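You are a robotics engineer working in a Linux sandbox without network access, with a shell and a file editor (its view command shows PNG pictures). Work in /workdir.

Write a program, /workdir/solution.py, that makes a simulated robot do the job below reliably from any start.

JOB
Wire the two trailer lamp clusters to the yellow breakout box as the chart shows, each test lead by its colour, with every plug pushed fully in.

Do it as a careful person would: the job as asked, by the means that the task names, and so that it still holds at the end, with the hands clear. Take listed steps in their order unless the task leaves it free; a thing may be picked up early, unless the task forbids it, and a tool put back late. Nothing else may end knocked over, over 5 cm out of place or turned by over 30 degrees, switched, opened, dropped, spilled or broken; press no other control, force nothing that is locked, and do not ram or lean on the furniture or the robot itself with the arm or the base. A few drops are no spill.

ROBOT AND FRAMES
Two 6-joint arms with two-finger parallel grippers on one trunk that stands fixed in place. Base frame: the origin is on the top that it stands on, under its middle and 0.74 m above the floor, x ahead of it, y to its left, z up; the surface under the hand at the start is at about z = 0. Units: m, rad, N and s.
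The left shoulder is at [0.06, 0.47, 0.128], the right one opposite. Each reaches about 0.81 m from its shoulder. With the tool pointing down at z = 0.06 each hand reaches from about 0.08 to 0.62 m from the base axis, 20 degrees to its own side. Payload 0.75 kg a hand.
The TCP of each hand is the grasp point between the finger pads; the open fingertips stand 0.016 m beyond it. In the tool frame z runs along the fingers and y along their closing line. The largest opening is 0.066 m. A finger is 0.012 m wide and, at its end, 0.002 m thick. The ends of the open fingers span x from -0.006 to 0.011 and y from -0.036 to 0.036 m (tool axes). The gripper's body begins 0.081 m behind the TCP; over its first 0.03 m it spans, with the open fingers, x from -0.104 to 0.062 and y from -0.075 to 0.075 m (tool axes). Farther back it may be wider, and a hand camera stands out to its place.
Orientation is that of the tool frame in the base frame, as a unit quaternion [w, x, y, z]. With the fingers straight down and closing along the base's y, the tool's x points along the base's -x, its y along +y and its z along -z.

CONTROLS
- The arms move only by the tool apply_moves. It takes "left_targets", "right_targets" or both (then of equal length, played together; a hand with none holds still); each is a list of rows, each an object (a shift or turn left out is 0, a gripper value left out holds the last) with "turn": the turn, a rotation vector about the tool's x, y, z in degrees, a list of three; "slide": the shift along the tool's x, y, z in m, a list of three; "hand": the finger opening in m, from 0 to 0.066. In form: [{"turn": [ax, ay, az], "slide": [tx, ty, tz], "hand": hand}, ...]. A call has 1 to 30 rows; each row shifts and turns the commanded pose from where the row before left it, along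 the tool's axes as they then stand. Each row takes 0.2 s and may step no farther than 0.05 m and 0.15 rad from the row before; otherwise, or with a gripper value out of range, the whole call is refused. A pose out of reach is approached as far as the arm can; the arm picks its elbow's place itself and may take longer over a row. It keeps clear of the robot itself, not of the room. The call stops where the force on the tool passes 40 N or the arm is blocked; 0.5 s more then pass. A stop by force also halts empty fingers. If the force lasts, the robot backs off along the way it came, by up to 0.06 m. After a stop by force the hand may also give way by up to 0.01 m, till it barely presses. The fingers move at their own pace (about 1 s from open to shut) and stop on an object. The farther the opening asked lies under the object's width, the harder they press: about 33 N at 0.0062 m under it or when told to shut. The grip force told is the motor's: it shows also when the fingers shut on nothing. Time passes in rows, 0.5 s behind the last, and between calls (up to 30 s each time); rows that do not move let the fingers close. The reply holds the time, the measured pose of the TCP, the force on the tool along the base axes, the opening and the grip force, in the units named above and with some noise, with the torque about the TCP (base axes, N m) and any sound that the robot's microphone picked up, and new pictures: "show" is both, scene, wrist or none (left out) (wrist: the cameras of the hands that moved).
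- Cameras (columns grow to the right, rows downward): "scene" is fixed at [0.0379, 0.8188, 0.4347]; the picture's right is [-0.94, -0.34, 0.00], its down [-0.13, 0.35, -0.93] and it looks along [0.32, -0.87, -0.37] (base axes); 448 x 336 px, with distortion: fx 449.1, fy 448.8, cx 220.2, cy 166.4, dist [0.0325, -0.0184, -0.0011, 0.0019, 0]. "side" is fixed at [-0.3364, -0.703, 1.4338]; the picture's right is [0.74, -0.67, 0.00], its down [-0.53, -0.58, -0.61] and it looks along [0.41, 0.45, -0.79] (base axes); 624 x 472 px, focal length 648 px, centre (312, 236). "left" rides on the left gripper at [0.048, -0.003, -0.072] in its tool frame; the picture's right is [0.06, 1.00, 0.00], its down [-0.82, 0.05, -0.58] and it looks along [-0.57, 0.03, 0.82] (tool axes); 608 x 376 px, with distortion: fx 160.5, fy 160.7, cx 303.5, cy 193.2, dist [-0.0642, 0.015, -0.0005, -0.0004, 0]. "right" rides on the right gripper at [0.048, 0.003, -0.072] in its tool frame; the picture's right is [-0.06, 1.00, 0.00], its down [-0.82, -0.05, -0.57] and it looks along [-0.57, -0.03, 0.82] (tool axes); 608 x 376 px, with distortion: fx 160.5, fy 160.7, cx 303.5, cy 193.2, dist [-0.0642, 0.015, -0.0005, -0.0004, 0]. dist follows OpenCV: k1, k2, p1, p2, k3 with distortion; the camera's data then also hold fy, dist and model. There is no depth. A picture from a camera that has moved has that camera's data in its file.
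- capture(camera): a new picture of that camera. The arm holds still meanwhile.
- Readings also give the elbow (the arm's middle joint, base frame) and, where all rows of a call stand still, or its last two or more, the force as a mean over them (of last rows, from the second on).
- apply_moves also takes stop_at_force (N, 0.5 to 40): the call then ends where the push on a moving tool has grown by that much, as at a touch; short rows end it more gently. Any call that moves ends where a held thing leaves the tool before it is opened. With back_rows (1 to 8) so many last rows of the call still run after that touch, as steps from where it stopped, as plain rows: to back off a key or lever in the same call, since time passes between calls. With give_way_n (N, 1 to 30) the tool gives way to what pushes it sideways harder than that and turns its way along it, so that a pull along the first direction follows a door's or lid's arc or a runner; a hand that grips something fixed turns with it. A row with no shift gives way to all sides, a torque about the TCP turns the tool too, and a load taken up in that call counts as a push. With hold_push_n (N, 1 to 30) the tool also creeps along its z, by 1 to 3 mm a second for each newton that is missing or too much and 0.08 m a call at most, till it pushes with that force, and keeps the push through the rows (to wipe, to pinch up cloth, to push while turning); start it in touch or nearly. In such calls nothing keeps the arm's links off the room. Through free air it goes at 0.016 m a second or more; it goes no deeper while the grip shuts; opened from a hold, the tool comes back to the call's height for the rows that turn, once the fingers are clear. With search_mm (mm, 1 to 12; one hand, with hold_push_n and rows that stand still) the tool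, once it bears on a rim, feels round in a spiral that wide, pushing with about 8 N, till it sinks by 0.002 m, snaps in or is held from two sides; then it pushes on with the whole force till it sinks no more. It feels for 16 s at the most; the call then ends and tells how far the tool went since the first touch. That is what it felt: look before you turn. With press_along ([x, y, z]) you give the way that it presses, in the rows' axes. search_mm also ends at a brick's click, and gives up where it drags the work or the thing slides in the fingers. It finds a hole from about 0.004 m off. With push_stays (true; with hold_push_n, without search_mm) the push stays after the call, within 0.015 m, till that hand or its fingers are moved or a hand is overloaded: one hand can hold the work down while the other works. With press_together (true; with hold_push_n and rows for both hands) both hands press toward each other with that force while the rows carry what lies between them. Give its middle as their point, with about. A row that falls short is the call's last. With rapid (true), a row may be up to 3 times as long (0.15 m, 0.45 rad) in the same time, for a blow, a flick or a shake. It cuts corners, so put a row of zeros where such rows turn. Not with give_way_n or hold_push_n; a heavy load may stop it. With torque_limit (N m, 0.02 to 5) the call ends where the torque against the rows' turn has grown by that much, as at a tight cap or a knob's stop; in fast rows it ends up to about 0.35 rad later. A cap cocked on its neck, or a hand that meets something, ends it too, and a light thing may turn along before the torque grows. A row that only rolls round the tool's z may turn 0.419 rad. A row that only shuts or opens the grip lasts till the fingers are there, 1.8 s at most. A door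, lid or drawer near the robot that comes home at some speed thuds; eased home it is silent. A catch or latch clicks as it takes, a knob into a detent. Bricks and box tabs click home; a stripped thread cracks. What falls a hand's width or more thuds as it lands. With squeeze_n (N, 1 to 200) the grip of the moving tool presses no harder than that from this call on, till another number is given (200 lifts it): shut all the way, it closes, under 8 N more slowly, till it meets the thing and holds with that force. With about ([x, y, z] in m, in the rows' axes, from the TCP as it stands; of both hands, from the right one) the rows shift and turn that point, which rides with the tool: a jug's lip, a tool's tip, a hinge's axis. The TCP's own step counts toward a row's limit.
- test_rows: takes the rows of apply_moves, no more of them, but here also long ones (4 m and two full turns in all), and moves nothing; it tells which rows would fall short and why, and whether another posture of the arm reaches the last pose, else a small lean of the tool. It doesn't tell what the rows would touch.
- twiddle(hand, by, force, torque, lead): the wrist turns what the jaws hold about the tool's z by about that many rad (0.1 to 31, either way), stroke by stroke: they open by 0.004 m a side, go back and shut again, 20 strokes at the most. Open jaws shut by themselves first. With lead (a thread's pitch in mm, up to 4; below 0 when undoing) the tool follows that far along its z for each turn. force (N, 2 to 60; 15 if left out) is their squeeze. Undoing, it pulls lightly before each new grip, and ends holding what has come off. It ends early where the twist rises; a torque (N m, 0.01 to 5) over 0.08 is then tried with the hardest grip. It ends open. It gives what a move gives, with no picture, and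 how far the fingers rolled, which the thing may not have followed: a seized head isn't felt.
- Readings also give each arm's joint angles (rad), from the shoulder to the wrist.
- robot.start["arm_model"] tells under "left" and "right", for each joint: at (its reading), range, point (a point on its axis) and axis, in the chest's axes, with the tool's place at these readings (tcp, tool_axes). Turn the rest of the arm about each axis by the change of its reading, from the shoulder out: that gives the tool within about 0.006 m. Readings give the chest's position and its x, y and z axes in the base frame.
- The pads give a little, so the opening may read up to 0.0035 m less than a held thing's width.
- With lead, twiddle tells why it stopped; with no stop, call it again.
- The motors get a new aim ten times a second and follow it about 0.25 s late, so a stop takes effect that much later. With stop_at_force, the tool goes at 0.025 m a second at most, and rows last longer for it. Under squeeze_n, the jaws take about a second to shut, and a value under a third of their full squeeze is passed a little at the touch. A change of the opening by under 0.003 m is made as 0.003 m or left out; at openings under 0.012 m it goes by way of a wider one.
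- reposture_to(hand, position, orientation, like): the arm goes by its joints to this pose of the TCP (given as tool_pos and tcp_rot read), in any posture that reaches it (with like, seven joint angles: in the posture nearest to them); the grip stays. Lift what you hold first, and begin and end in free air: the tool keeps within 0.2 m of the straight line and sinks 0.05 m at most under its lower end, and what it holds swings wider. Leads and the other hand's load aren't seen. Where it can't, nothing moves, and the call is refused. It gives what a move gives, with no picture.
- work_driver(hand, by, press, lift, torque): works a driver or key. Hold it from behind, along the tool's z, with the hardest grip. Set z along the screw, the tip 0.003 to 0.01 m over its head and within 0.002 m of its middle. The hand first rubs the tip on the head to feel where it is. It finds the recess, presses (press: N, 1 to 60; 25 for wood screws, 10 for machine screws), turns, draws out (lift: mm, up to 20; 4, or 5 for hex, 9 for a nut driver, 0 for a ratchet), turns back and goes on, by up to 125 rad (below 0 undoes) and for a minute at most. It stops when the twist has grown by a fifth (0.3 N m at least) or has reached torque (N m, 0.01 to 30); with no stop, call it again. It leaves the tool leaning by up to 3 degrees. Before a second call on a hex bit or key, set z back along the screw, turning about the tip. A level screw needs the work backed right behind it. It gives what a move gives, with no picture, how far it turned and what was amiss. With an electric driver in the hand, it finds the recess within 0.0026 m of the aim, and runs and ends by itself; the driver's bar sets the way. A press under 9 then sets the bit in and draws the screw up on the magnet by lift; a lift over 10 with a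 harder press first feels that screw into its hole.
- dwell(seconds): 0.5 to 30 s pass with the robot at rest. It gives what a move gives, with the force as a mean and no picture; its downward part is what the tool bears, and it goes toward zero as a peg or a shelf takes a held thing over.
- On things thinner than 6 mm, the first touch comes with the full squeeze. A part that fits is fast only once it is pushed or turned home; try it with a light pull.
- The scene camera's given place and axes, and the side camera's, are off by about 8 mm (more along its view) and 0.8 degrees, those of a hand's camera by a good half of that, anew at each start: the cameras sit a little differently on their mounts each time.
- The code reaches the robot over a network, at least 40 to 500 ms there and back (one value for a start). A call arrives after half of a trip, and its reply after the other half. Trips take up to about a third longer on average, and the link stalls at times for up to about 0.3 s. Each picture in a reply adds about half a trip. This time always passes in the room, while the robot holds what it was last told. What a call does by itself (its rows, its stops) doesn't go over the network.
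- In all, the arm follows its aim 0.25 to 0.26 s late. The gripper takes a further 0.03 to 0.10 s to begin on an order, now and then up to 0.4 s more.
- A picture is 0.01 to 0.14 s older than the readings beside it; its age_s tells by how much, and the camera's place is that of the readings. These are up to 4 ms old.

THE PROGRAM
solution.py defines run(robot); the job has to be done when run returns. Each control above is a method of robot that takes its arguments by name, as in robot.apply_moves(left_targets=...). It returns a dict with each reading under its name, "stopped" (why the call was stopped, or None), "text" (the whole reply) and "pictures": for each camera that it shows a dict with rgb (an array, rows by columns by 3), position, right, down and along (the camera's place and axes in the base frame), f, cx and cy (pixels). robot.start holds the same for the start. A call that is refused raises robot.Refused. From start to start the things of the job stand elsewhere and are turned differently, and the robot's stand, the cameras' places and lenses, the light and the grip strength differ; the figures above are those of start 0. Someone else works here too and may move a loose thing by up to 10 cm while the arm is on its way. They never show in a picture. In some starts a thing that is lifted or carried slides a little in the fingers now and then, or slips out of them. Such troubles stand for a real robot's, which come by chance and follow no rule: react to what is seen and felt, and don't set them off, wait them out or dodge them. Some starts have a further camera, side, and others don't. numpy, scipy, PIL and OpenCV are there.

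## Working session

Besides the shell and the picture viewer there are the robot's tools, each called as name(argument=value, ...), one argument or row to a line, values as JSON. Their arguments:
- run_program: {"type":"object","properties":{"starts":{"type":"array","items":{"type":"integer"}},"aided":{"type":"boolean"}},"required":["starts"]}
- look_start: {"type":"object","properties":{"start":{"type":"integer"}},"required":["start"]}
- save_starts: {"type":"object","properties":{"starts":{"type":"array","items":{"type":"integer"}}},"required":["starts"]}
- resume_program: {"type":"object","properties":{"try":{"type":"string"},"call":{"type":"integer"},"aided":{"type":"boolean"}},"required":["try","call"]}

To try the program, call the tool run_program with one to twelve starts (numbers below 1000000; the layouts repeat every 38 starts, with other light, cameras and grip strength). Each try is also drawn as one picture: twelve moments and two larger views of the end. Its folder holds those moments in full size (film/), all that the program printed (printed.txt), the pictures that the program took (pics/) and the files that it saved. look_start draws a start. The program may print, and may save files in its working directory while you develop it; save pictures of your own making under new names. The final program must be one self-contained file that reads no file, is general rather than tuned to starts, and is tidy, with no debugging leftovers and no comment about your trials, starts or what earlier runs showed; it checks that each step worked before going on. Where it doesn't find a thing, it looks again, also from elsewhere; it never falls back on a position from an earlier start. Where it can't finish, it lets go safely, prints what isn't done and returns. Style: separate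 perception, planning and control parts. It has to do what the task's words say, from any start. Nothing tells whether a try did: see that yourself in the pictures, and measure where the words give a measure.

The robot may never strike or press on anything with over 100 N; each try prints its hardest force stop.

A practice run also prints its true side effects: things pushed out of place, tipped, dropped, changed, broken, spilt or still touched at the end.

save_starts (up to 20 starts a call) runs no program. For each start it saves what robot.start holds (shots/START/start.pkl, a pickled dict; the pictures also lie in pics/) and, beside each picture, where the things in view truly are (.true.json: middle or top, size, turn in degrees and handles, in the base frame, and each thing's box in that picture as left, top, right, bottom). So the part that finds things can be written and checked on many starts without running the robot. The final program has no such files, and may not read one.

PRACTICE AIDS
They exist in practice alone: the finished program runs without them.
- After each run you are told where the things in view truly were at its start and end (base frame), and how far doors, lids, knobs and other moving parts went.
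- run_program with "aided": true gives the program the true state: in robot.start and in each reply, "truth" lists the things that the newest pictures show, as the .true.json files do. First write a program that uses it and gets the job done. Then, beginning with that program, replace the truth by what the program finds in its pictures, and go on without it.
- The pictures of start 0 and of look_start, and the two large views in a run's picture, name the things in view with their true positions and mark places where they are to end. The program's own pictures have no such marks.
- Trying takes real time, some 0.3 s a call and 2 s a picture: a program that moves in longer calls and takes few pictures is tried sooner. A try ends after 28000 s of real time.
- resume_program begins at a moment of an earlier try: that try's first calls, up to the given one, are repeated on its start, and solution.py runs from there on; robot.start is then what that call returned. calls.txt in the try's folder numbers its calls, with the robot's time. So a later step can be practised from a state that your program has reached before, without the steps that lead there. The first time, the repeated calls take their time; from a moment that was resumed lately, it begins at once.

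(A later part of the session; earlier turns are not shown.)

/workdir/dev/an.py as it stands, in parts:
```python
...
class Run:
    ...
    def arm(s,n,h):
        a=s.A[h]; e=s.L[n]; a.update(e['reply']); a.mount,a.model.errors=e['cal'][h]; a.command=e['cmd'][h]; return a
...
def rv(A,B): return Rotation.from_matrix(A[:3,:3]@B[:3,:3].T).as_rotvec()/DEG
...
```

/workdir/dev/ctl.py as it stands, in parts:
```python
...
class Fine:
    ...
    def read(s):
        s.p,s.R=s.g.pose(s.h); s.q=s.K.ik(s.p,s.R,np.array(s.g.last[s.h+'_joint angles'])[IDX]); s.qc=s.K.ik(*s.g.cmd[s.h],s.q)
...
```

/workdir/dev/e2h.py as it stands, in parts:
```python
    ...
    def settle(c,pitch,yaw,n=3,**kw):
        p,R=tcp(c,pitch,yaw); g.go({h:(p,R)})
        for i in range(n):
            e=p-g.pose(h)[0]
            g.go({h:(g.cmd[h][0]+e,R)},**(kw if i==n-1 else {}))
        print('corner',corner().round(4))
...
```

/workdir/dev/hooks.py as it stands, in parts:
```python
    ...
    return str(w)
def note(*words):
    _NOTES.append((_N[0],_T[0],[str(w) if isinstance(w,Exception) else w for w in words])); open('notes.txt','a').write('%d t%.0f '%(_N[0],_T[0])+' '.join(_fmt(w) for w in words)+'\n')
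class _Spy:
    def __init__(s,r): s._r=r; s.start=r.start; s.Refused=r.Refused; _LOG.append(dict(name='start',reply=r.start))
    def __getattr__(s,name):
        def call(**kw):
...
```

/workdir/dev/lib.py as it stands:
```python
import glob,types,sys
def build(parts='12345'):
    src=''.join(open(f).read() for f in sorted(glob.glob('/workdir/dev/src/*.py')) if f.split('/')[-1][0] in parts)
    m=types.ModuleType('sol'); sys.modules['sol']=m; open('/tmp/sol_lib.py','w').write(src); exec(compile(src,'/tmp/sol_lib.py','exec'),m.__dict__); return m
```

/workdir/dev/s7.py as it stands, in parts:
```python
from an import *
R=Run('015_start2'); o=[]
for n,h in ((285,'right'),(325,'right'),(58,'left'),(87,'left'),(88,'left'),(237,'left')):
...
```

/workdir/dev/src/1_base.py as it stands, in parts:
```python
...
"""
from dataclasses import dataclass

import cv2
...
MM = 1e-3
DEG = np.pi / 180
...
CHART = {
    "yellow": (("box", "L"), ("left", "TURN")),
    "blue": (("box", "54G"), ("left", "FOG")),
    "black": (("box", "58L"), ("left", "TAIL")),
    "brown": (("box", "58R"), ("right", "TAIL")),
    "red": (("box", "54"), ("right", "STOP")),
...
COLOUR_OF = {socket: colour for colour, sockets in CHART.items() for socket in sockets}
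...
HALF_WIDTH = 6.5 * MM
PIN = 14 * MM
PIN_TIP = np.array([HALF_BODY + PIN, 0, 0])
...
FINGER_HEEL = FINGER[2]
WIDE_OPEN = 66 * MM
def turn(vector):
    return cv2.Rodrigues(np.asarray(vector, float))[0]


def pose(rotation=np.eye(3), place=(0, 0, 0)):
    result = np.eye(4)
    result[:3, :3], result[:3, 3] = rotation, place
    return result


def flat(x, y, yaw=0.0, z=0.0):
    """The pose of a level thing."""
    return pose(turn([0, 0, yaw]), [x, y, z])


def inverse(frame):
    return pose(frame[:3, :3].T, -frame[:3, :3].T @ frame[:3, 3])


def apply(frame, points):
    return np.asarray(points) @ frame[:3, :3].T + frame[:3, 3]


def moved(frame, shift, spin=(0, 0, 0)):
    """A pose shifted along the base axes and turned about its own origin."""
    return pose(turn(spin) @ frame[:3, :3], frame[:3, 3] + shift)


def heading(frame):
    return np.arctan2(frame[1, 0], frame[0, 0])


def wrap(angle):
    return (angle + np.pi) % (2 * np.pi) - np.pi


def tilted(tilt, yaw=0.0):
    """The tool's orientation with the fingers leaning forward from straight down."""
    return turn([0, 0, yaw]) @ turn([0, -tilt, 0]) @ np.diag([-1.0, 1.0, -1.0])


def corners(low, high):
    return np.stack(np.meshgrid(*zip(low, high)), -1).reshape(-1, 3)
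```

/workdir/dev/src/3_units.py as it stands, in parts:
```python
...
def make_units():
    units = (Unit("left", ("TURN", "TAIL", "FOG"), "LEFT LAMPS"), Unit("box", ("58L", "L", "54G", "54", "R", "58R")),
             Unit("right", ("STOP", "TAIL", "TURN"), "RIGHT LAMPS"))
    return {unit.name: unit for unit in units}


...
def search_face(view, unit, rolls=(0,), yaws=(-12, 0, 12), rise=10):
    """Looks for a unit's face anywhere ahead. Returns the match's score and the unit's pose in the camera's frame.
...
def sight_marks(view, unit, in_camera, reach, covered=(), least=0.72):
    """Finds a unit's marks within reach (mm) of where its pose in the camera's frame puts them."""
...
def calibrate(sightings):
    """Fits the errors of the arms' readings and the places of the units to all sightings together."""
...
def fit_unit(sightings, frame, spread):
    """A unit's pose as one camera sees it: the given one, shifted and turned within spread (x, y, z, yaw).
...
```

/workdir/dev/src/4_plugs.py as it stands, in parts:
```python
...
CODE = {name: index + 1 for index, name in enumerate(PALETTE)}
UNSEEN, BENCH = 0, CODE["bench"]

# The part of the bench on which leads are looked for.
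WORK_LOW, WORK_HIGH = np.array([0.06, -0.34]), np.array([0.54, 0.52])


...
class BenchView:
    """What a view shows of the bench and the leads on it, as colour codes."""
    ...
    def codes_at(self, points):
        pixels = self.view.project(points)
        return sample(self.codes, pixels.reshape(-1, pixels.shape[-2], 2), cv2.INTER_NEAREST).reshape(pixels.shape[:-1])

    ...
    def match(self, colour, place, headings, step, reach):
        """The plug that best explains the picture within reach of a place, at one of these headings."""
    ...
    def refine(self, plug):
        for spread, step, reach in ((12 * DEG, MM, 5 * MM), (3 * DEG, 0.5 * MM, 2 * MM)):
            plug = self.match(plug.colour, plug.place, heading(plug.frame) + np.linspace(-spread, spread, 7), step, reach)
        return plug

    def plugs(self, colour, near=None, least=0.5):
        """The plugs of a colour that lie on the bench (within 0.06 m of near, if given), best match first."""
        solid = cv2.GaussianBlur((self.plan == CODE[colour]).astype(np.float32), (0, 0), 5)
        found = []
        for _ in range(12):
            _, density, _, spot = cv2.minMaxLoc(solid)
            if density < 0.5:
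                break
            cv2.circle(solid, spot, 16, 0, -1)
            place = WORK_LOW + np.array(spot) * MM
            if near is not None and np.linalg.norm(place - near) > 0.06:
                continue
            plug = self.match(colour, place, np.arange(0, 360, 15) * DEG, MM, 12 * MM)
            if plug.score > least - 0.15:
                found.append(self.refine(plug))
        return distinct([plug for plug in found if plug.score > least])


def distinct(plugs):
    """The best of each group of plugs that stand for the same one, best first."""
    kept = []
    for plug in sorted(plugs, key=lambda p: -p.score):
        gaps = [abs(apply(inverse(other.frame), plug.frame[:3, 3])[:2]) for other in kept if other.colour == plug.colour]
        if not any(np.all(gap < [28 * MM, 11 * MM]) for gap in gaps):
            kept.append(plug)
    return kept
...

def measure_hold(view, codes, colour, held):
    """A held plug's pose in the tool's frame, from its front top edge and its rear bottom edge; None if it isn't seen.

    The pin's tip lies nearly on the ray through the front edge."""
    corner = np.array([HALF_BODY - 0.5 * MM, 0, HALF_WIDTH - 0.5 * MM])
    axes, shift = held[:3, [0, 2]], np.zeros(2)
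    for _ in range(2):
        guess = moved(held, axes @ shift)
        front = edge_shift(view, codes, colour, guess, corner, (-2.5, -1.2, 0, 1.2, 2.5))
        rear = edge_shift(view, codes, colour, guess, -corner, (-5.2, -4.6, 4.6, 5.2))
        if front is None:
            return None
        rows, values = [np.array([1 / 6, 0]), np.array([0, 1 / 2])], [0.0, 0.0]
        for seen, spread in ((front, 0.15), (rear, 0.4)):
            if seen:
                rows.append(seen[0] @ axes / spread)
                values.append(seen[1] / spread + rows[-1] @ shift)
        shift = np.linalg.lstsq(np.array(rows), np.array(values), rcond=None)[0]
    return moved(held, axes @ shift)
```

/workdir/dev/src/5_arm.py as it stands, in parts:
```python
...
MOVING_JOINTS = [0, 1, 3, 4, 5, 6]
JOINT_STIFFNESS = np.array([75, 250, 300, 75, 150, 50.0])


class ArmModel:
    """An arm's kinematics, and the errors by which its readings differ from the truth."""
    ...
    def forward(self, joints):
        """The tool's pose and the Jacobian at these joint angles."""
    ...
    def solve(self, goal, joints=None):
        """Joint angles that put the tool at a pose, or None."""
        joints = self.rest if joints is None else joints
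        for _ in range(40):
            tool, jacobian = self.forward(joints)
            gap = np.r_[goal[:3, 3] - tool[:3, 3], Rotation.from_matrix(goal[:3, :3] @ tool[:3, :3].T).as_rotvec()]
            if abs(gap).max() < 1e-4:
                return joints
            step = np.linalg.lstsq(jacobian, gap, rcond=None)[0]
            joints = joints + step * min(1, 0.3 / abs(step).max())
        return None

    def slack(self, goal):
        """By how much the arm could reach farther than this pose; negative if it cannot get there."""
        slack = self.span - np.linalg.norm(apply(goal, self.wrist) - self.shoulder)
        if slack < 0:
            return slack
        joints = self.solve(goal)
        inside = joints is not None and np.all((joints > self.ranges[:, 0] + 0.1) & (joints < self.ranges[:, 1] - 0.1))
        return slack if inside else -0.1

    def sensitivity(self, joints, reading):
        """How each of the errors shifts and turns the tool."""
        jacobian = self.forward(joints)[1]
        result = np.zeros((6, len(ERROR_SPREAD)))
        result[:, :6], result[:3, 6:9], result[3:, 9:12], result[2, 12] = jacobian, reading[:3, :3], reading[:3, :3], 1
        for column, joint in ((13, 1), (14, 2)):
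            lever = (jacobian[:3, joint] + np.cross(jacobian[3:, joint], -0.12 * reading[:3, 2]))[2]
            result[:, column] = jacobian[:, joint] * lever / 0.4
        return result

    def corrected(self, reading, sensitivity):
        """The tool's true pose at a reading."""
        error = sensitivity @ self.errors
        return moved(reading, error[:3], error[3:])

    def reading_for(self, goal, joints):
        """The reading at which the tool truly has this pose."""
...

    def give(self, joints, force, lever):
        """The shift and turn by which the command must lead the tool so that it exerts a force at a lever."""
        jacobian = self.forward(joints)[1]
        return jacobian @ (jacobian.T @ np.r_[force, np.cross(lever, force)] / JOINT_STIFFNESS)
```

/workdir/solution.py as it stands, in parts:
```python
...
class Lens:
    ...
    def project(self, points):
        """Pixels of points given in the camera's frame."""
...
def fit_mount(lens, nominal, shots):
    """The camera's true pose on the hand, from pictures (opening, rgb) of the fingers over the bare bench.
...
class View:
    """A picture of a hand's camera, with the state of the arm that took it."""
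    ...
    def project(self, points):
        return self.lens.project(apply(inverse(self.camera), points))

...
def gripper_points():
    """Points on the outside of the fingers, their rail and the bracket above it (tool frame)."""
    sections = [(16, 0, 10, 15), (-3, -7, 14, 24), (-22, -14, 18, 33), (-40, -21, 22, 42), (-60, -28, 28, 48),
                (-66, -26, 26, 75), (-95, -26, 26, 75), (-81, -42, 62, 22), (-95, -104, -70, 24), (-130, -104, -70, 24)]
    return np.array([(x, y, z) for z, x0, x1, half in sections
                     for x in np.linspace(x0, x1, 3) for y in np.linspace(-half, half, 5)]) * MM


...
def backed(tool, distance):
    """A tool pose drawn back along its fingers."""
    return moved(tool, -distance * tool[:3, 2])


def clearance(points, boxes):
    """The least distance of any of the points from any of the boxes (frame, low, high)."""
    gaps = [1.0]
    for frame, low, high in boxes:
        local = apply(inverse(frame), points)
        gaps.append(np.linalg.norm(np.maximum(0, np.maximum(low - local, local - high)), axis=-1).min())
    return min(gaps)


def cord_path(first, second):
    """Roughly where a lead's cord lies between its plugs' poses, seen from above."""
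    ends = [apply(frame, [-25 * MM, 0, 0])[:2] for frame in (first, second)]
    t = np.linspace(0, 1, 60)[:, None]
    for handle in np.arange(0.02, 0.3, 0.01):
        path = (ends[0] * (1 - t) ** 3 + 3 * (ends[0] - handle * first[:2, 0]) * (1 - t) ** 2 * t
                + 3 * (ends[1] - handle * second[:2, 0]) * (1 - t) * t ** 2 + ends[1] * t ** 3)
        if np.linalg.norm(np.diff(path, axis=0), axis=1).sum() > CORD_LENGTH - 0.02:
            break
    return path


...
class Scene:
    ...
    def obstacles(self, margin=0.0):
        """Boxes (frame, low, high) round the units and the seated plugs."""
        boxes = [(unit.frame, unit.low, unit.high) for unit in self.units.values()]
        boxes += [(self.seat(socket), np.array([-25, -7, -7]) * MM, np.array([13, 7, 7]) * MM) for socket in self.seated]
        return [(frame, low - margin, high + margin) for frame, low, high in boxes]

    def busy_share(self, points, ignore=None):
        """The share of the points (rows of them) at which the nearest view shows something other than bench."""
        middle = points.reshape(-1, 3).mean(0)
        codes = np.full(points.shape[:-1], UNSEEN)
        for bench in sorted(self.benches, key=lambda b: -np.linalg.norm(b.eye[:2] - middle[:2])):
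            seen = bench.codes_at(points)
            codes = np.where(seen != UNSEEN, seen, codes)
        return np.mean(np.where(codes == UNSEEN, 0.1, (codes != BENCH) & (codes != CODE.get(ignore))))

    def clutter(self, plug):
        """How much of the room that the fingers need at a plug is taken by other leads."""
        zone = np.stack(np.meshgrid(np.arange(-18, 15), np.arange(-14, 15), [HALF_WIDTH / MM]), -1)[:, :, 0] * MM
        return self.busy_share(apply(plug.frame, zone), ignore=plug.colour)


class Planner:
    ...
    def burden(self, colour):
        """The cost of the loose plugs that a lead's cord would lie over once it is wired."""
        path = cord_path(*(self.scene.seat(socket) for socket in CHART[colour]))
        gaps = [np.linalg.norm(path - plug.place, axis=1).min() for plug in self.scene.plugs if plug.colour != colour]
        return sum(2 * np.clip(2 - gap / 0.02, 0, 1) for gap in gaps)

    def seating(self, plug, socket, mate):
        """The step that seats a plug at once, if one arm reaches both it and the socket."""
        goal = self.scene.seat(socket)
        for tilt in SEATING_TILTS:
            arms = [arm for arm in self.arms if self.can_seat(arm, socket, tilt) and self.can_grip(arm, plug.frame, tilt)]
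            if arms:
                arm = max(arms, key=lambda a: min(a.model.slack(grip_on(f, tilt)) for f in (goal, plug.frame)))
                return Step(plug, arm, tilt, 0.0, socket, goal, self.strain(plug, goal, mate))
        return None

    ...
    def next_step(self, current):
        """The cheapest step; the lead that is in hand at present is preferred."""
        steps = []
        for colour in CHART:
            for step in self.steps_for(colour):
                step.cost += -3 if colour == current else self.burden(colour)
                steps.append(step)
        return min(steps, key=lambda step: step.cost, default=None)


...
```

View /workdir/view/a.png

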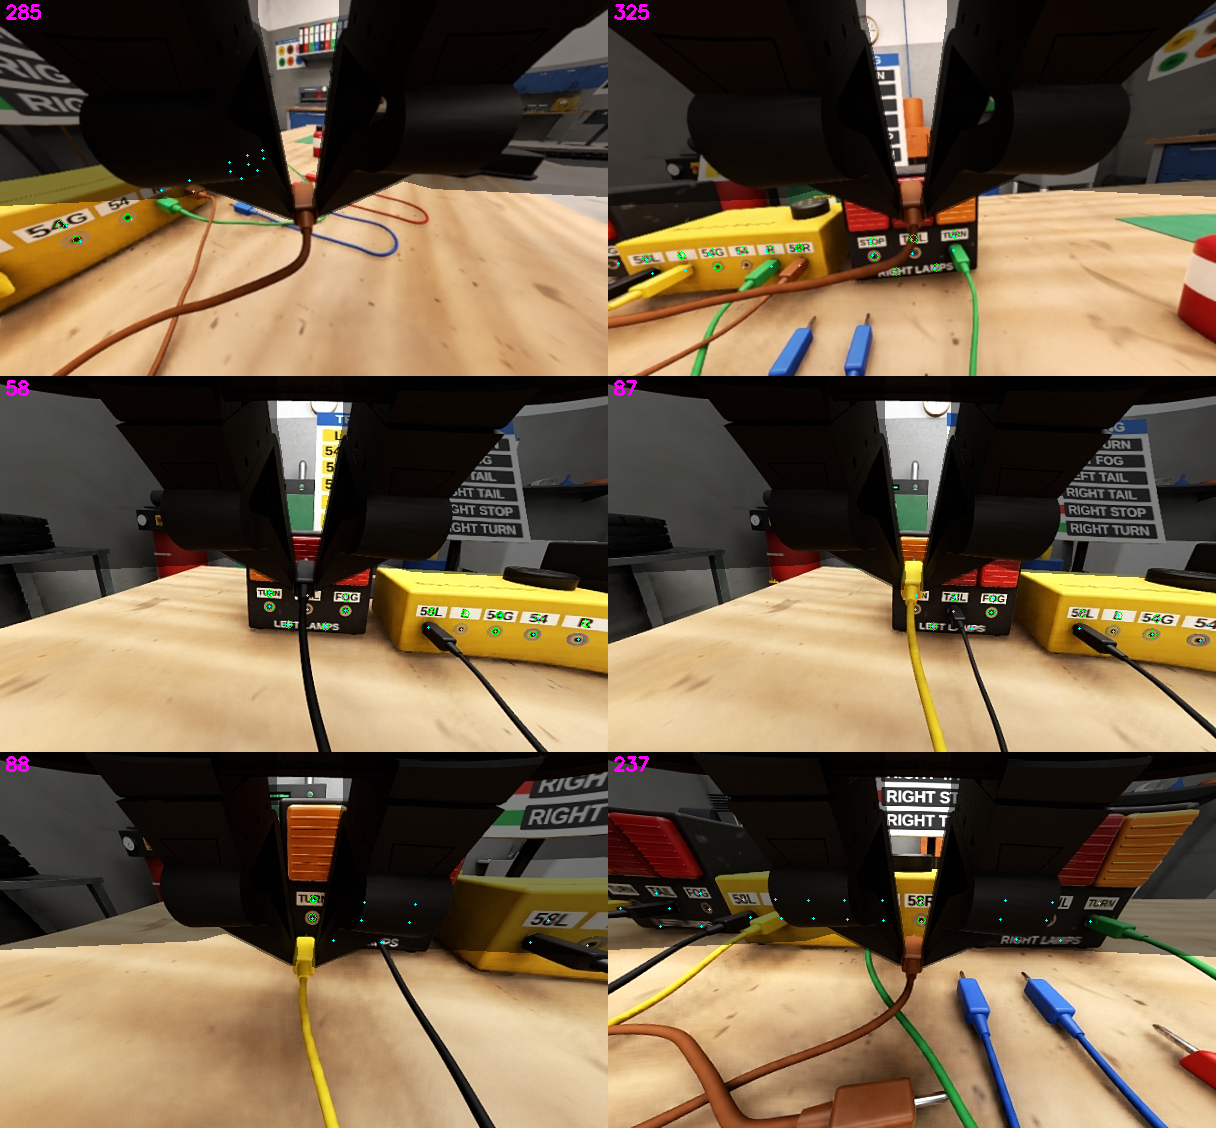

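```bash
cd /workdir/dev; cat > s8.py <<'E'
from an import *
np.set_printoptions(precision=3)
R=Run('015_start2')
for n in (278,282,283,284,285,286,298,299,324,325):
    a=R.arm(n,'right'); r=R.L[n]['reply']; print(n,r['time_s'],a.reading[:3,3],a.command[:3,3],rv(a.command,a.reading),a.joints,r['stopped'],r['right_force']); print('   ',r['text'][r['text'].index('chest axes'):][60:500].replace('\n',' | '))
E
python s8.py; sed -n 280,290p /workdir/runs/015_start2/calls.txt
```

```text
278 404.9 [0.243 0.01  0.096] [0.243 0.023 0.068] [-0.578 -2.145 -6.573] [ 1.314  1.117  0.236 -0.347  2.178  2.295] None [-0.6, -5.7, 1.7]
    0]]
282 409.1 [ 0.257 -0.007  0.02 ] [ 0.262 -0.002 -0.006] [-0.987 -1.702 -7.641] [ 1.281  0.967  0.785 -0.293  1.787  2.402] None [5.3, 23.7, 5.1]
    0.0, 1.0]]
283 410.3 [ 0.26  -0.009  0.02 ] [ 0.262 -0.002 -0.006] [-0.78  -1.466 -7.192] [ 1.276  0.965  0.789 -0.297  1.785  2.405] None [3.5, 13.6, 2.2]
    0]]
284 411.7 [0.246 0.011 0.097] [ 0.309 -0.155  0.098] [14.821 18.882 60.324] [ 1.311  1.056  0.344 -0.332  2.107  2.229] None [-2.4, -8.9, -1.4]
    0]]
285 412.7 [0.248 0.008 0.102] [ 0.365 -0.156  0.113] [ -6.545 -15.319  61.577] [ 1.312  1.087  0.276 -0.37   2.157  2.204] None [-1.0, -5.1, 1.4]
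    0]]
286 414.3 [0.249 0.009 0.104] [ 0.365 -0.156  0.113] [ -6.764 -15.357  61.444] [ 1.312  1.084  0.278 -0.37   2.157  2.204] None [-2.7, -8.2, -0.8]
    0]] | heard: thud
298 437.6 [0.26  0.007 0.104] [ 0.309 -0.155  0.098] [13.542 21.131 63.641] [ 1.295  1.072  0.298 -0.375  2.128  2.251] None [-3.6, -11.4, -0.5]
    0]]
299 438.7 [0.261 0.005 0.104] [ 0.365 -0.156  0.113] [ -8.748 -13.941  63.917] [ 1.295  1.075  0.295 -0.384  2.138  2.241] None [-3.3, -11.6, -0.4]
    0]]
324 490.9 [ 0.314 -0.16   0.111] [ 0.309 -0.155  0.098] [-0.825 -0.559 -2.347] [ 0.908  0.164  1.761 -0.049  1.161  0.853] None [9.1, 11.4, -0.1]
    0]]
325 493.1 [ 0.371 -0.161  0.127] [ 0.365 -0.156  0.113] [-1.68  -0.335 -2.181] [ 1.054  0.091  2.009 -0.946  0.812  1.602] None [2.8, 6.1, 1.0]
    0]]
280 407.4 s apply_moves
281 408.3 s apply_moves
282 409.1 s apply_moves
283 410.3 s apply_moves
284 411.7 s apply_moves
285 412.7 s apply_moves
286 414.3 s apply_moves
287 415.1 s apply_moves
288 418.5 s apply_moves
289 421.0 s apply_moves
290 423.6 s apply_moves
```

```bash
cd /workdir/dev; cat > s8.py <<'E'
from an import *
R=Run('015_start2')
for n in (278,284):
    r=R.L[n]['reply']; print(r['text']); print([k for k in r if k not in R.L[40]['reply']], list(r))
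import collections
c=collections.Counter()
for name in ('015_start2','015_start9','015_start20'):
  R=Run(name)
  for e in R.L[1:]:
    for l in e['reply']['text'].split('\n'):
        if not l.startswith(('left_','right_','time','chest')): c[''.join(ch for ch in l if not ch.isdigit())[:150]]+=1
print(c)
E
python s8.py
```

```text
time_s: 404.9
left_tool_pos: [0.245, 0.3905, 0.2386]
left_tcp_rot: [0.036, -0.019, 0.999, -0.035]
left_force: [2.1, -1.6, 1.1]
left_torque: [0.0, -0.25, 0.02]
left_gripper_width: 0.0659
left_finger_force: 0.1
left_joint angles: [0.368, -0.586, 0.0, 2.068, 0.038, 1.566, 0.407]
left_elbow: [-0.0489, 0.5119, 0.4112]
right_tool_pos: [0.2433, 0.0097, 0.0958]
right_tcp_rot: [0.198, 0.517, 0.82, -0.149]
right_force: [-0.6, -5.7, 1.7]
right_torque: [0.35, 0.02, 0.2]
right_gripper_width: 0.0659
right_finger_force: 0.1
right_joint angles: [1.314, 1.117, 0.0, 0.236, -0.347, 2.178, 2.295]
right_elbow: [0.135, -0.1841, 0.2059]
right hand out of reach, approached as far as the arm can: row 11 (row 11: joint 5 at its end (1 is at the shoulder); short by 0.025 m and 0.122 rad)
left joints allow a turn about the tool's z of: [3.316, -2.618]
right joints allow a turn about the tool's z of: [0.698, -5.236]
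chest position: [0.0001, 0.0, 0.128]
chest axes: [[1.0, 0.0, 0.0], [0.0, 1.0, 0.0], [0.0, 0.0, 1.0]]
['right hand out of reach, approached as far as the arm can', "right joints allow a turn about the tool's z of"] ['stopped', 'text', 'time_s', 'left_tool_pos', 'left_tcp_rot', 'left_force', 'left_torque', 'left_gripper_width', 'left_finger_force', 'left_joint angles', 'left_elbow', 'right_tool_pos', 'right_tcp_rot', 'right_force', 'right_torque', 'right_gripper_width', 'right_finger_force', 'right_joint angles', 'right_elbow', 'right hand out of reach, approached as far as the arm can', "left joints allow a turn about the tool's z of", "right joints allow a turn about the tool's z of", 'chest position', 'chest axes', 'truth']
time_s: 411.7
left_tool_pos: [0.2446, 0.3907, 0.2384]
left_tcp_rot: [0.035, -0.019, 0.999, -0.035]
left_force: [1.2, -1.5, 0.0]
left_torque: [0.02, -0.19, 0.02]
left_gripper_width: 0.0659
left_finger_force: 0.1
left_joint angles: [0.367, -0.586, 0.0, 2.07, 0.038, 1.566, 0.407]
left_elbow: [-0.0489, 0.5119, 0.4112]
right_tool_pos: [0.2459, 0.0113, 0.0974]
right_tcp_rot: [0.188, 0.481, 0.844, -0.146]
right_force: [-2.4, -8.9, -1.4]
right_torque: [0.33, 0.0, 0.1]
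right_gripper_width: 0.0121
right_finger_force: 26.0
right_joint angles: [1.311, 1.056, 0.0, 0.344, -0.332, 2.107, 2.229]
right_elbow: [0.135, -0.189, 0.2241]
right hand out of reach, approached as far as the arm can: row 3 (row 3: the arm is stretched; short by 0.02 m and 0.017 rad)
right joints allow a turn about the tool's z of: [0.873, -5.236]
chest position: [0.0001, 0.0, 0.128]
chest axes: [[1.0, 0.0, 0.0], [0.0, 1.0, 0.0], [0.0, 0.0, 1.0]]
['right hand out of reach, approached as far as the arm can', "right joints allow a turn about the tool's z of"] ['stopped', 'text', 'time_s', 'left_tool_pos', 'left_tcp_rot', 'left_force', 'left_torque', 'left_gripper_width', 'left_finger_force', 'left_joint angles', 'left_elbow', 'right_tool_pos', 'right_tcp_rot', 'right_force', 'right_torque', 'right_gripper_width', 'right_finger_force', 'right_joint angles', 'right_elbow', 'right hand out of reach, approached as far as the arm can', "right joints allow a turn about the tool's z of", 'chest position', 'chest axes', 'truth']
Counter({"left joints allow a turn about the tool's z of: [., -.]": 1065, "right joints allow a turn about the tool's z of: [., -.]": 579, 'stops so far: , the hardest at  N': 92, 'heard: snap': 18, 'heard: thud': 10, 'right hand out of reach, approached as far as the arm can: row  (row : joint  at its end ( is at the shoulder); short by . m and . rad)': 6, 'right hand out of reach, approached as far as the arm can: row  (row : the arm is stretched; short by . m and . rad)': 4, 'stopped in row  (left hand): the force on the tool passed its limit at  N (the readings are from after the stop); the commanded pose is now the measur': 1})
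```

```bash
cd /workdir/dev; mkdir -p old015; cp src/*.py old015/
python - <<'E'
s=open('src/1_base.py').read()
s=s.replace('''from dataclasses import dataclass
''','''from dataclasses import dataclass, replace
from itertools import product
''')
s=s.replace('''def heading(frame):''','''def difference(frame, other):
    """The shift and the turn, along the base axes, that take the other pose to this one."""
    return np.r_[frame[:3, 3] - other[:3, 3], Rotation.from_matrix(frame[:3, :3] @ other[:3, :3].T).as_rotvec()]


def heading(frame):''')
s=s.replace('''def corners(low, high):
    return np.stack(np.meshgrid(*zip(low, high)), -1).reshape(-1, 3)
''','''def corners(low, high):
    return np.stack(np.meshgrid(*zip(low, high)), -1).reshape(-1, 3)


def patch(xs, ys, z):
    """A level grid of points, given in mm; rows run along y and columns along x."""
    return np.stack(np.meshgrid(xs, ys, [z]), -1)[:, :, 0] * MM
''')
open('src/1_base.py','w').write(s)

s=open('src/3_units.py').read()
s=s.rstrip()+'''


def track_unit(view, unit, frame, reach, spread, covered, in_camera=None):
    """A unit's pose near the given one, and the number of its marks that bear it out."""
    in_camera = inverse(view.camera) @ frame if in_camera is None else in_camera
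    sightings = sight_marks(view, unit, in_camera, reach, covered, least=0.66)
    if not sightings:
        return frame, 0
    found, agreed = fit_unit(sightings, frame, spread)
    return found, len(agreed)


def find_moved_unit(view, unit, covered):
    """The pose of a unit that is no longer where it was, or None."""
    _, in_camera = search_face(view, unit, yaws=range(-36, 37, 12))
    frame = view.camera @ in_camera
    frame, agreed = track_unit(view, unit, flat(*frame[:2, 3], heading(frame)), 10, [0.02, 0.02, 0.002, 0.2], covered, in_camera)
    return frame if agreed >= 3 and np.linalg.norm((frame - unit.frame)[:2, 3]) < 0.15 else None


'''
open('src/3_units.py','w').write(s)

s=open('src/4_plugs.py').read()
s=s.replace('''# The part of the bench on which leads are looked for.
WORK_LOW, WORK_HIGH = np.array([0.06, -0.34]), np.array([0.54, 0.52])
''','''# The part of the bench on which leads are looked for.
WORK_LOW, WORK_HIGH = np.array([0.06, -0.46]), np.array([0.56, 0.58])
''')
s=s.replace('''    def plugs(self, colour, near=None, least=0.5):''','''    def settle(self, plug):
        """The better fit of a plug and of the one that lies the other way round."""
        reversed_plug = replace(plug, frame=plug.frame @ flat(-3 * MM, 0, np.pi))
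        return max(self.refine(plug), self.refine(reversed_plug), key=lambda p: p.score)

    def plugs(self, colour, near=None, least=0.5):''')
s=s.replace("found.append(self.refine(plug))","found.append(self.settle(plug))")
s=s.replace('''        return distinct([plug for plug in found if plug.score > least])
''','''        return distinct([plug for plug in found if plug.score > least])

    def find_again(self, plug):
        """A plug that was seen before, as it lies now, or None."""
        unmoved = self.refine(self.match(plug.colour, plug.place, [heading(plug.frame)], MM, 6 * MM))
        found = self.plugs(plug.colour, plug.place)
        if unmoved.score > 0.45:
            found = distinct(found + [replace(unmoved, score=unmoved.score + 0.06)])
        return min(found, key=lambda p: np.linalg.norm(p.place - plug.place), default=None)
''')
s=s.replace('''def measure_hold(view, codes, colour, held):
    """A held plug's pose in the tool's frame, from its front top edge and its rear bottom edge; None if it isn't seen.

    The pin's tip lies nearly on the ray through the front edge."""
    corner =''','''def measure_hold(view, colour, held):
    """How far a held plug sits ahead of and above its assumed pose in the tool, or None if it isn't seen.

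    This follows from its front top edge and its rear bottom edge, seen against the bench."""
    codes = BenchView(view, []).all_codes
    corner =''')
s=s.replace('''    return moved(held, axes @ shift)
''','''    return shift
''')
open('src/4_plugs.py','w').write(s.rstrip()+'\n\n\n')

s=open('src/5_arm.py').read()
s=s.replace('''JOINT_STIFFNESS = np.array([75, 250, 300, 75, 150, 50.0])
''','''JOINT_STIFFNESS = np.array([75, 250, 300, 75, 150, 50.0])
LEAST_SLACK = 15 * MM
''')
s=s.replace('''            gap = np.r_[goal[:3, 3] - tool[:3, 3], Rotation.from_matrix(goal[:3, :3] @ tool[:3, :3].T).as_rotvec()]
''','''            gap = difference(goal, tool)
''')
i=s.index('    def slack(self'); j=s.index('    def sensitivity(self')
s=s[:i]+'''    def slack(self, reading):
        """By how much the arm could reach farther than this reading; negative if it cannot get there."""
        slack = self.span - np.linalg.norm(apply(reading, self.wrist) - self.shoulder)
        if slack < 0:
            return slack
        joints = self.solve(reading)
        if joints is None or np.any(joints < self.ranges[:, 0] + 0.1) or np.any(joints > self.ranges[:, 1] - 0.1):
            return -0.1
        return slack if joints[4] > 0.3 else -0.1

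    def reaches(self, goal, slack=LEAST_SLACK):
        """Whether the tool can truly take this pose with so much slack."""
        return self.slack(goal) > 0 and self.slack(self.reading_for(goal, self.rest)) > slack

    def within_reach(self, reading):
        """The reading, drawn toward the shoulder if it is too far out."""
        inward = (self.shoulder - reading[:3, 3]) * [1, 1, 0]
        for distance in np.arange(0, 0.15, 0.005):
            drawn = moved(reading, inward * distance / np.linalg.norm(inward))
            if self.slack(drawn) > 0.8 * LEAST_SLACK:
                return drawn
        return reading

'''+s[j:]
i=s.index('    def give(self')
s=s[:i]+'''    def give(self, joints, force, lever):
        """The angles by which the joints' aims must lead them so that the tool exerts a force at a lever."""
        return self.forward(joints)[1].T @ np.r_[force, np.cross(lever, force)] / JOINT_STIFFNESS


'''
open('src/5_arm.py','w').write(s)
E
cat > src/6_plan.py <<'E'
# ======================================================================================
# Planning: grips, and which plug goes where next
# ======================================================================================

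NARROW_OPEN = 24 * MM
CORD_LENGTH = 0.38
HEEL_HEIGHT = 2 * MM
HOVER = 60 * MM

# The two rolls about its pin, toward the arm's own side, between which a plug is wriggled in; the first is the approach's.
WRIGGLES = np.array([(0, 24), (0, -24), (10, 32), (18, 38)]) * DEG


def gripper_points(opening):
    """Points on the outside of the fingers, their rail and the bracket above it (tool frame)."""
    fingers = [(16, 0, 10, 2.5), (-3, -7, 14, 11.5), (-22, -14, 18, 20.5), (-40, -21, 22, 29.5), (-60, -28, 28, 35.5)]
    body = [(-66, -26, 26, 75), (-95, -26, 26, 75), (-81, -42, 62, 22), (-95, -104, -70, 24), (-130, -104, -70, 24)]
    sections = [(z, x0, x1, half + opening / MM / 2) for z, x0, x1, half in fingers] + body
    return np.array([(x, y, z) for z, x0, x1, half in sections
                     for x in np.linspace(x0, x1, 3) for y in np.linspace(-half, half, 5)]) * MM


@dataclass(frozen=True)
class Grip:
    """How the fingers take a plug by its sides: leaning forward, turned from its axis, and how far behind its middle."""

    tilt: float
    twist: float
    back: float

    def on(self, plug_frame):
        """The tool's pose for a plug that lies so."""
        rotation = tilted(self.tilt, self.twist)
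        heel = turn([0, 0, self.twist]) @ [-5 * MM, 0, HEEL_HEIGHT - HALF_WIDTH] - [self.back, 0, 0]
        return plug_frame @ pose(rotation, heel - rotation @ FINGER_HEEL)

    @property
    def opening(self):
        return NARROW_OPEN + 20 * MM * abs(np.sin(self.twist))

    @property
    def widths(self):
        """The openings between which the fingers stop if they hold the plug and nothing else."""
        return (2.5 * MM, 13.3 * MM) if self.back else (10 * MM, 13.3 * MM)

    @property
    def shut(self):
        """The grip once the closing fingers have turned the plug in line with them."""
        return replace(self, twist=np.pi * round(self.twist / np.pi))


def list_grips(tilts, twists, backs):
    return [Grip(tilt * DEG, twist * DEG, back * MM) for back, twist, tilt in product(backs, twists, tilts)]


SEATING_GRIPS = list_grips((30, 38), (0, 20, -20, 40, -40), (0,))
SHIFTING_GRIPS = list_grips((30, 15, 45, 0), (0, 20, -20, 40, -40, 180, 150, -150), (0, 18))


def backed(tool, distance):
    """A tool pose drawn back along its fingers."""
    return moved(tool, -distance * tool[:3, 2])


def rolled(plug_frame, roll):
    """A plug's pose rolled about its pin; a positive roll leans the hand to the left."""
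    return plug_frame @ pose(turn([-roll, 0, 0]))


def clearance(points, boxes):
    """The least distance of any of the points from any of the boxes (frame, low, high)."""
    gaps = [1.0]
    for frame, low, high in boxes:
        local = apply(inverse(frame), points)
        gaps.append(np.linalg.norm(np.maximum(0, np.maximum(low - local, local - high)), axis=-1).min())
    return min(gaps)


def cord_path(first, second):
    """Roughly where a lead's cord lies between its plugs' poses, seen from above."""
    ends = [apply(frame, [-25 * MM, 0, 0])[:2] for frame in (first, second)]
    t = np.linspace(0, 1, 60)[:, None]
    for handle in np.arange(0.02, 0.3, 0.01):
        path = (ends[0] * (1 - t) ** 3 + 3 * (ends[0] - handle * first[:2, 0]) * (1 - t) ** 2 * t
                + 3 * (ends[1] - handle * second[:2, 0]) * (1 - t) * t ** 2 + ends[1] * t ** 3)
        if np.linalg.norm(np.diff(path, axis=0), axis=1).sum() > CORD_LENGTH - 0.02:
            break
    return path


def in_shadow(seat, place):
    """Whether a plug at this place on the bench would lie beneath one that is seated so."""
    x, y, _ = apply(inverse(seat), [*place, 0])
    return x > -50 * MM and abs(y) < 22 * MM


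@dataclass
class Step:
    """Pick a plug up with an arm and seat it in a socket or, if there is none, lay it down at a spot."""

    plug: Plug
    arm: object
    grip: Grip
    cost: float
    socket: tuple = None
    rolls: np.ndarray = None
    spot: np.ndarray = None


class Scene:
    """What is known of the units, the seated plugs and the loose ones, and of the steps that failed."""

    def __init__(self):
        self.units = make_units()
        self.seated = set()
        self.plugs, self.benches, self.failures = [], [], []

    def seat(self, socket):
        return self.units[socket[0]].seat(socket[1])

    def open_sockets(self, colour):
        return [socket for socket in CHART[colour] if socket not in self.seated]

    def obstacles(self, margin=0.0, without=None):
        """Boxes (frame, low, high) round the units and the seated plugs."""
        boxes = [(unit.frame, unit.low, unit.high) for name, unit in self.units.items() if name != without]
        boxes += [(self.seat(socket), np.array([-25, -7, -7]) * MM, np.array([13, 7, 7]) * MM) for socket in self.seated]
        return [(frame, low - margin, high + margin) for frame, low, high in boxes]

    def failed_grips(self, plug):
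        """The grips of the steps that failed with this plug where it lies now."""
        return [step.grip for step in self.failures
                if step.plug.colour == plug.colour and np.linalg.norm(step.plug.place - plug.place) < 25 * MM]

    def trust(self, plug):
        """A plug's score, lowered where it was tried in vain and beyond the lamps, where other things stand."""
        aside = not self.units["right"].frame[1, 3] - 0.135 < plug.place[1] < self.units["left"].frame[1, 3] + 0.2
        return plug.score - 0.2 * aside - min(0.04 * len(self.failed_grips(plug)), 0.2) * (plug.score < 0.7)

    def take_in(self, found):
        """Keeps the likeliest of the plugs found, as many of each colour as are still loose."""
        self.plugs = []
        for colour in CHART:
            likely = [plug for plug in distinct([p for p in found if p.colour == colour]) if self.trust(plug) > 0.47]
            self.plugs += sorted(likely, key=self.trust, reverse=True)[:len(self.open_sockets(colour))]

    def busy_share(self, points, ignore=None):
        """The share of the points (rows of them) at which the nearest view shows something other than bench."""
        middle = points.reshape(-1, 3).mean(0)
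        codes = np.full(points.shape[:-1], UNSEEN)
        for bench in sorted(self.benches, key=lambda b: np.linalg.norm(b.eye[:2] - middle[:2])):
            codes = np.where(codes == UNSEEN, bench.codes_at(points), codes)
            if np.all(codes != UNSEEN):
                break
        return np.mean(np.where(codes == UNSEEN, 0.1, (codes != BENCH) & (codes != CODE.get(ignore))))

    def clutter(self, plug):
        """How much of the room that the fingers need at a plug is taken by other leads."""
        return self.busy_share(apply(plug.frame, patch(range(-18, 15), range(-14, 15), 6)), ignore=plug.colour)


class Planner:
    def __init__(self, scene, arms):
        self.scene, self.arms = scene, arms

    def can_grip(self, arm, plug_frame, grip, slack=LEAST_SLACK):
        tool, outline = grip.on(plug_frame), gripper_points(grip.opening)
        if abs(wrap(heading(plug_frame) + grip.twist)) > 105 * DEG:
            return False
        points = np.vstack([apply(backed(tool, back), outline) for back in (0, 0.02, 0.04, HOVER)])
        if clearance(points, self.scene.obstacles()) < 3 * MM:
            return False
        return arm.model.reaches(tool, slack) and arm.model.reaches(backed(tool, HOVER), slack)

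    def rolls_for(self, arm, socket, grip):
        """The rolls between which an arm can wriggle a plug into a socket, or None."""
        seat, outline = self.scene.seat(socket), gripper_points(2 * HALF_WIDTH)
        others = self.scene.obstacles(without=socket[0])
        for rolls in WRIGGLES * arm.side:
            tools = [grip.shut.on(rolled(seat, roll)) for roll in rolls]
            if all(arm.model.reaches(tool, 22 * MM) and clearance(apply(tool, outline), others) > 2 * MM for tool in tools):
                return rolls
        return None

    def untried(self, grips, plug):
        """The grips, with those that failed on this plug put last."""
        return sorted(grips, key=self.scene.failed_grips(plug).count)

    @staticmethod
    def strain(goal, mate):
        """The cost of dragging a lead's other plug along."""
        return 0.0 if mate is None else 25 * max(0.0, np.linalg.norm((goal - mate)[:2, 3]) - 0.27)

    def burden(self, colour):
        """The cost of the loose plugs that a lead's cord would lie over once it is wired."""
        path = cord_path(*(self.scene.seat(socket) for socket in CHART[colour]))
        gaps = [np.linalg.norm(path - plug.place, axis=1).min() for plug in self.scene.plugs if plug.colour != colour]
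        return sum(2 * np.clip(2 - gap / 0.018, 0, 1) for gap in gaps)

    def seating(self, plug, socket, mate):
        """The step that seats a plug at once, if one arm reaches both it and the socket."""
        seat = self.scene.seat(socket)
        arms = sorted(self.arms, key=lambda arm: np.linalg.norm(arm.model.shoulder - seat[:3, 3]))
        for grip, arm in product(self.untried(SEATING_GRIPS, plug), arms):
            rolls = self.rolls_for(arm, socket, grip) if self.can_grip(arm, plug.frame, grip) else None
            if rolls is not None:
                buried = sum(in_shadow(seat, other.place) for other in self.scene.plugs if other is not plug)
                return Step(plug, arm, grip, self.strain(seat, mate) + 6 * buried + abs(grip.twist) + abs(rolls[0]), socket, rolls)
        return None

    def spots(self, yaw, seat, mate):
        """Places (cost, pose) to lay a plug on its way to a seat, best first."""
        front = min(unit.frame[0, 3] for unit in self.scene.units.values())
        middle = self.scene.units["box"].frame[1, 3]
        zone = patch(range(-44, 33, 2), range(-20, 21, 2), 0)
        spots = []
        for x, y in product(front - np.arange(0.085, 0.22, 0.015), middle + np.arange(-0.3, 0.3, 0.01)):
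            spot = flat(x, y, yaw, HALF_WIDTH)
            cost = 25 * self.scene.busy_share(apply(spot, zone)) + 5 * abs(x - front + 0.11) + 3 * abs(y - seat[1, 3])
            if mate is not None:
                cost += 2 * self.strain(spot, mate) + 3 * (abs(y - mate[1, 3]) < 0.04)
            spots.append((cost, spot))
        return sorted(spots, key=lambda spot: spot[0])

    def shifting(self, plug, socket, mate):
        """The step that lays a plug on a free spot from which it can be seated, even if its cord turns it somewhat."""
        seaters = [(arm, grip) for arm in self.arms for grip in SEATING_GRIPS[:2] if self.rolls_for(arm, socket, grip) is not None]
        grips = product(self.untried(SHIFTING_GRIPS, plug), self.arms)
        grip, arm = next(((grip, arm) for grip, arm in grips if self.can_grip(arm, plug.frame, grip)), (None, None))
        if grip is None or not seaters:
            return None
        seater, seating_grip = seaters[0]
        yaw = np.sign(heading(plug.frame)) * 80 * DEG if grip.shut.twist else 0.0
        for cost, spot in self.spots(yaw, self.scene.seat(socket), mate):
            turned = (spot @ flat(0, 0, change) for change in (-30 * DEG, 30 * DEG))
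            if np.linalg.norm(spot[:2, 3] - plug.place) > 0.03 and self.can_grip(arm, spot, grip.shut, 25 * MM) \
                    and all(seater.model.reaches(seating_grip.on(frame)) for frame in turned):
                return Step(plug, arm, grip, 3 + cost, spot=spot)
        return None

    def steps_for(self, colour):
        """The possible next steps with a lead. Its cord stays uncrossed if its left plug goes to its left socket."""
        scene = self.scene
        plugs = sorted((plug for plug in scene.plugs if plug.colour == colour), key=lambda plug: plug.place[1])
        sockets = sorted(scene.open_sockets(colour), key=lambda socket: scene.seat(socket)[1, 3])
        ends = [scene.seat(socket) for socket in CHART[colour] if socket in scene.seated]
        for plan in (self.seating, self.shifting):
            steps = []
            for (i, plug), (j, socket) in product(enumerate(plugs), enumerate(sockets)):
                mate = next(iter(ends + [other.frame for other in plugs if other is not plug]), None)
                step = plan(plug, socket, mate)
                if step:
                    step.cost += 20 * scene.clutter(plug) + 2 * len(scene.failed_grips(plug)) + 1.5 * (len(plugs) == 2 and i != j)
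                    steps.append(step)
            if steps:
                break
        return steps

    def next_step(self, current):
        """The cheapest step; the lead that is in hand at present is preferred."""
        steps = []
        for colour in CHART:
            begun = len(self.scene.open_sockets(colour)) < 2
            for step in self.steps_for(colour):
                step.cost += -4 if colour == current else -1 if begun else self.burden(colour)
                steps.append(step)
        return min(steps, key=lambda step: step.cost, default=None)


E
cat > src/7_control.py <<'E'
# ======================================================================================
# Control
# ======================================================================================

ROW_SHIFT, ROW_TURN = 0.04, 0.13


class Mishap(Exception):
    """A step did not work out."""


def between(first, last):
    """Poses at a row's distance from each other, on the straight way from one pose to another."""
    gap = difference(last, first)
    count = int(max(np.linalg.norm(gap[:3]) / ROW_SHIFT, np.linalg.norm(gap[3:]) / ROW_TURN)) + 1
    return [moved(first, gap[:3] * share, gap[3:] * share) for share in np.arange(1, count + 1) / count]


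class Arm:
    """An arm's latest state. Readings and commands are in the motors' terms; tool is the true pose."""

    def __init__(self, start, name):
        self.name, self.side = name, 1 if name == "left" else -1
        picture = start["pictures"][name]
        self.model, self.lens = ArmModel(start, name), Lens(picture)
        self.update(start)
        axes = Rotation.from_matrix(np.transpose([picture["right"], picture["down"], picture["along"]]))
        self.mount = inverse(self.reading) @ pose(axes.as_matrix(), picture["position"])
        self.command, self.adrift, self.view = self.reading, True, None

    def update(self, reply):
        rotation = Rotation.from_quat(np.roll(reply[self.name + "_tcp_rot"], -1))
        self.reading = pose(rotation.as_matrix(), reply[self.name + "_tool_pos"])
        self.joints = np.array(reply[self.name + "_joint angles"])[MOVING_JOINTS]
        self.opening = reply[self.name + "_gripper_width"]

    @property
    def tool(self):
        return self.model.corrected(self.reading, self.model.sensitivity(self.joints, self.reading))

    @property
    def held_back(self):
        """Whether the tool trails its command by more than friction and weight account for."""
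        lag = difference(self.command, self.reading)
        return np.linalg.norm(lag[:2]) > 17 * MM or lag[2] > 32 * MM or np.linalg.norm(lag[3:]) > 6 * DEG

    def way_through(self, goals):
        """Commands, a row apart and all within reach, that take the tool through these true poses."""
        way = [self.command]
        for goal in goals:
            last = self.model.within_reach(self.model.reading_for(goal, self.joints))
            way += [self.model.within_reach(command) for command in between(way[-1], last)]
        return way[1:]

    def rows_through(self, commands):
        """Rows that take the command in straight lines through these poses."""
        rows = []
        for goal in commands:
            for command in between(self.command, goal):
                shift, spin = difference(command, self.command).reshape(2, 3) @ self.command[:3, :3]
                rows.append({"slide": shift.tolist(), "turn": (spin / DEG).tolist()})
                self.command = command
        return rows


class Rig:
    """Moves the arms and keeps their state."""

    def __init__(self, robot):
        self.robot = robot
        self.arms = [Arm(robot.start, name) for name in ("left", "right")]
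        self.heard = ""

    def call(self, control, moving, **arguments):
        """Makes a call and takes in its reply. If it ends early, the moving arms' commands are no longer known exactly."""
        try:
            reply = control(**arguments)
        except self.robot.Refused as refusal:
            trouble = f"a move was refused: {refusal}"
        else:
            trouble = reply["stopped"] or "out of reach" in reply["text"] and "a pose was out of reach"
            self.heard += str(reply.get("heard", ""))
            for arm in self.arms:
                arm.update(reply)
                if arm.name in reply.get("pictures", {}):
                    arm.view = View(arm, reply["pictures"][arm.name]["rgb"])
        if trouble:
            for arm in moving:
                arm.command, arm.adrift = arm.reading, True
            raise Mishap(trouble)

    def anchor(self, arm, goal):
        """Goes to a pose by the joints, which ties the command to a known pose."""
        arm.command = arm.model.within_reach(arm.model.reading_for(goal, arm.joints))
        orientation = np.roll(Rotation.from_matrix(arm.command[:3, :3]).as_quat(), 1)
        self.call(self.robot.reposture_to, [arm], hand=arm.name, position=arm.command[:3, 3].tolist(),
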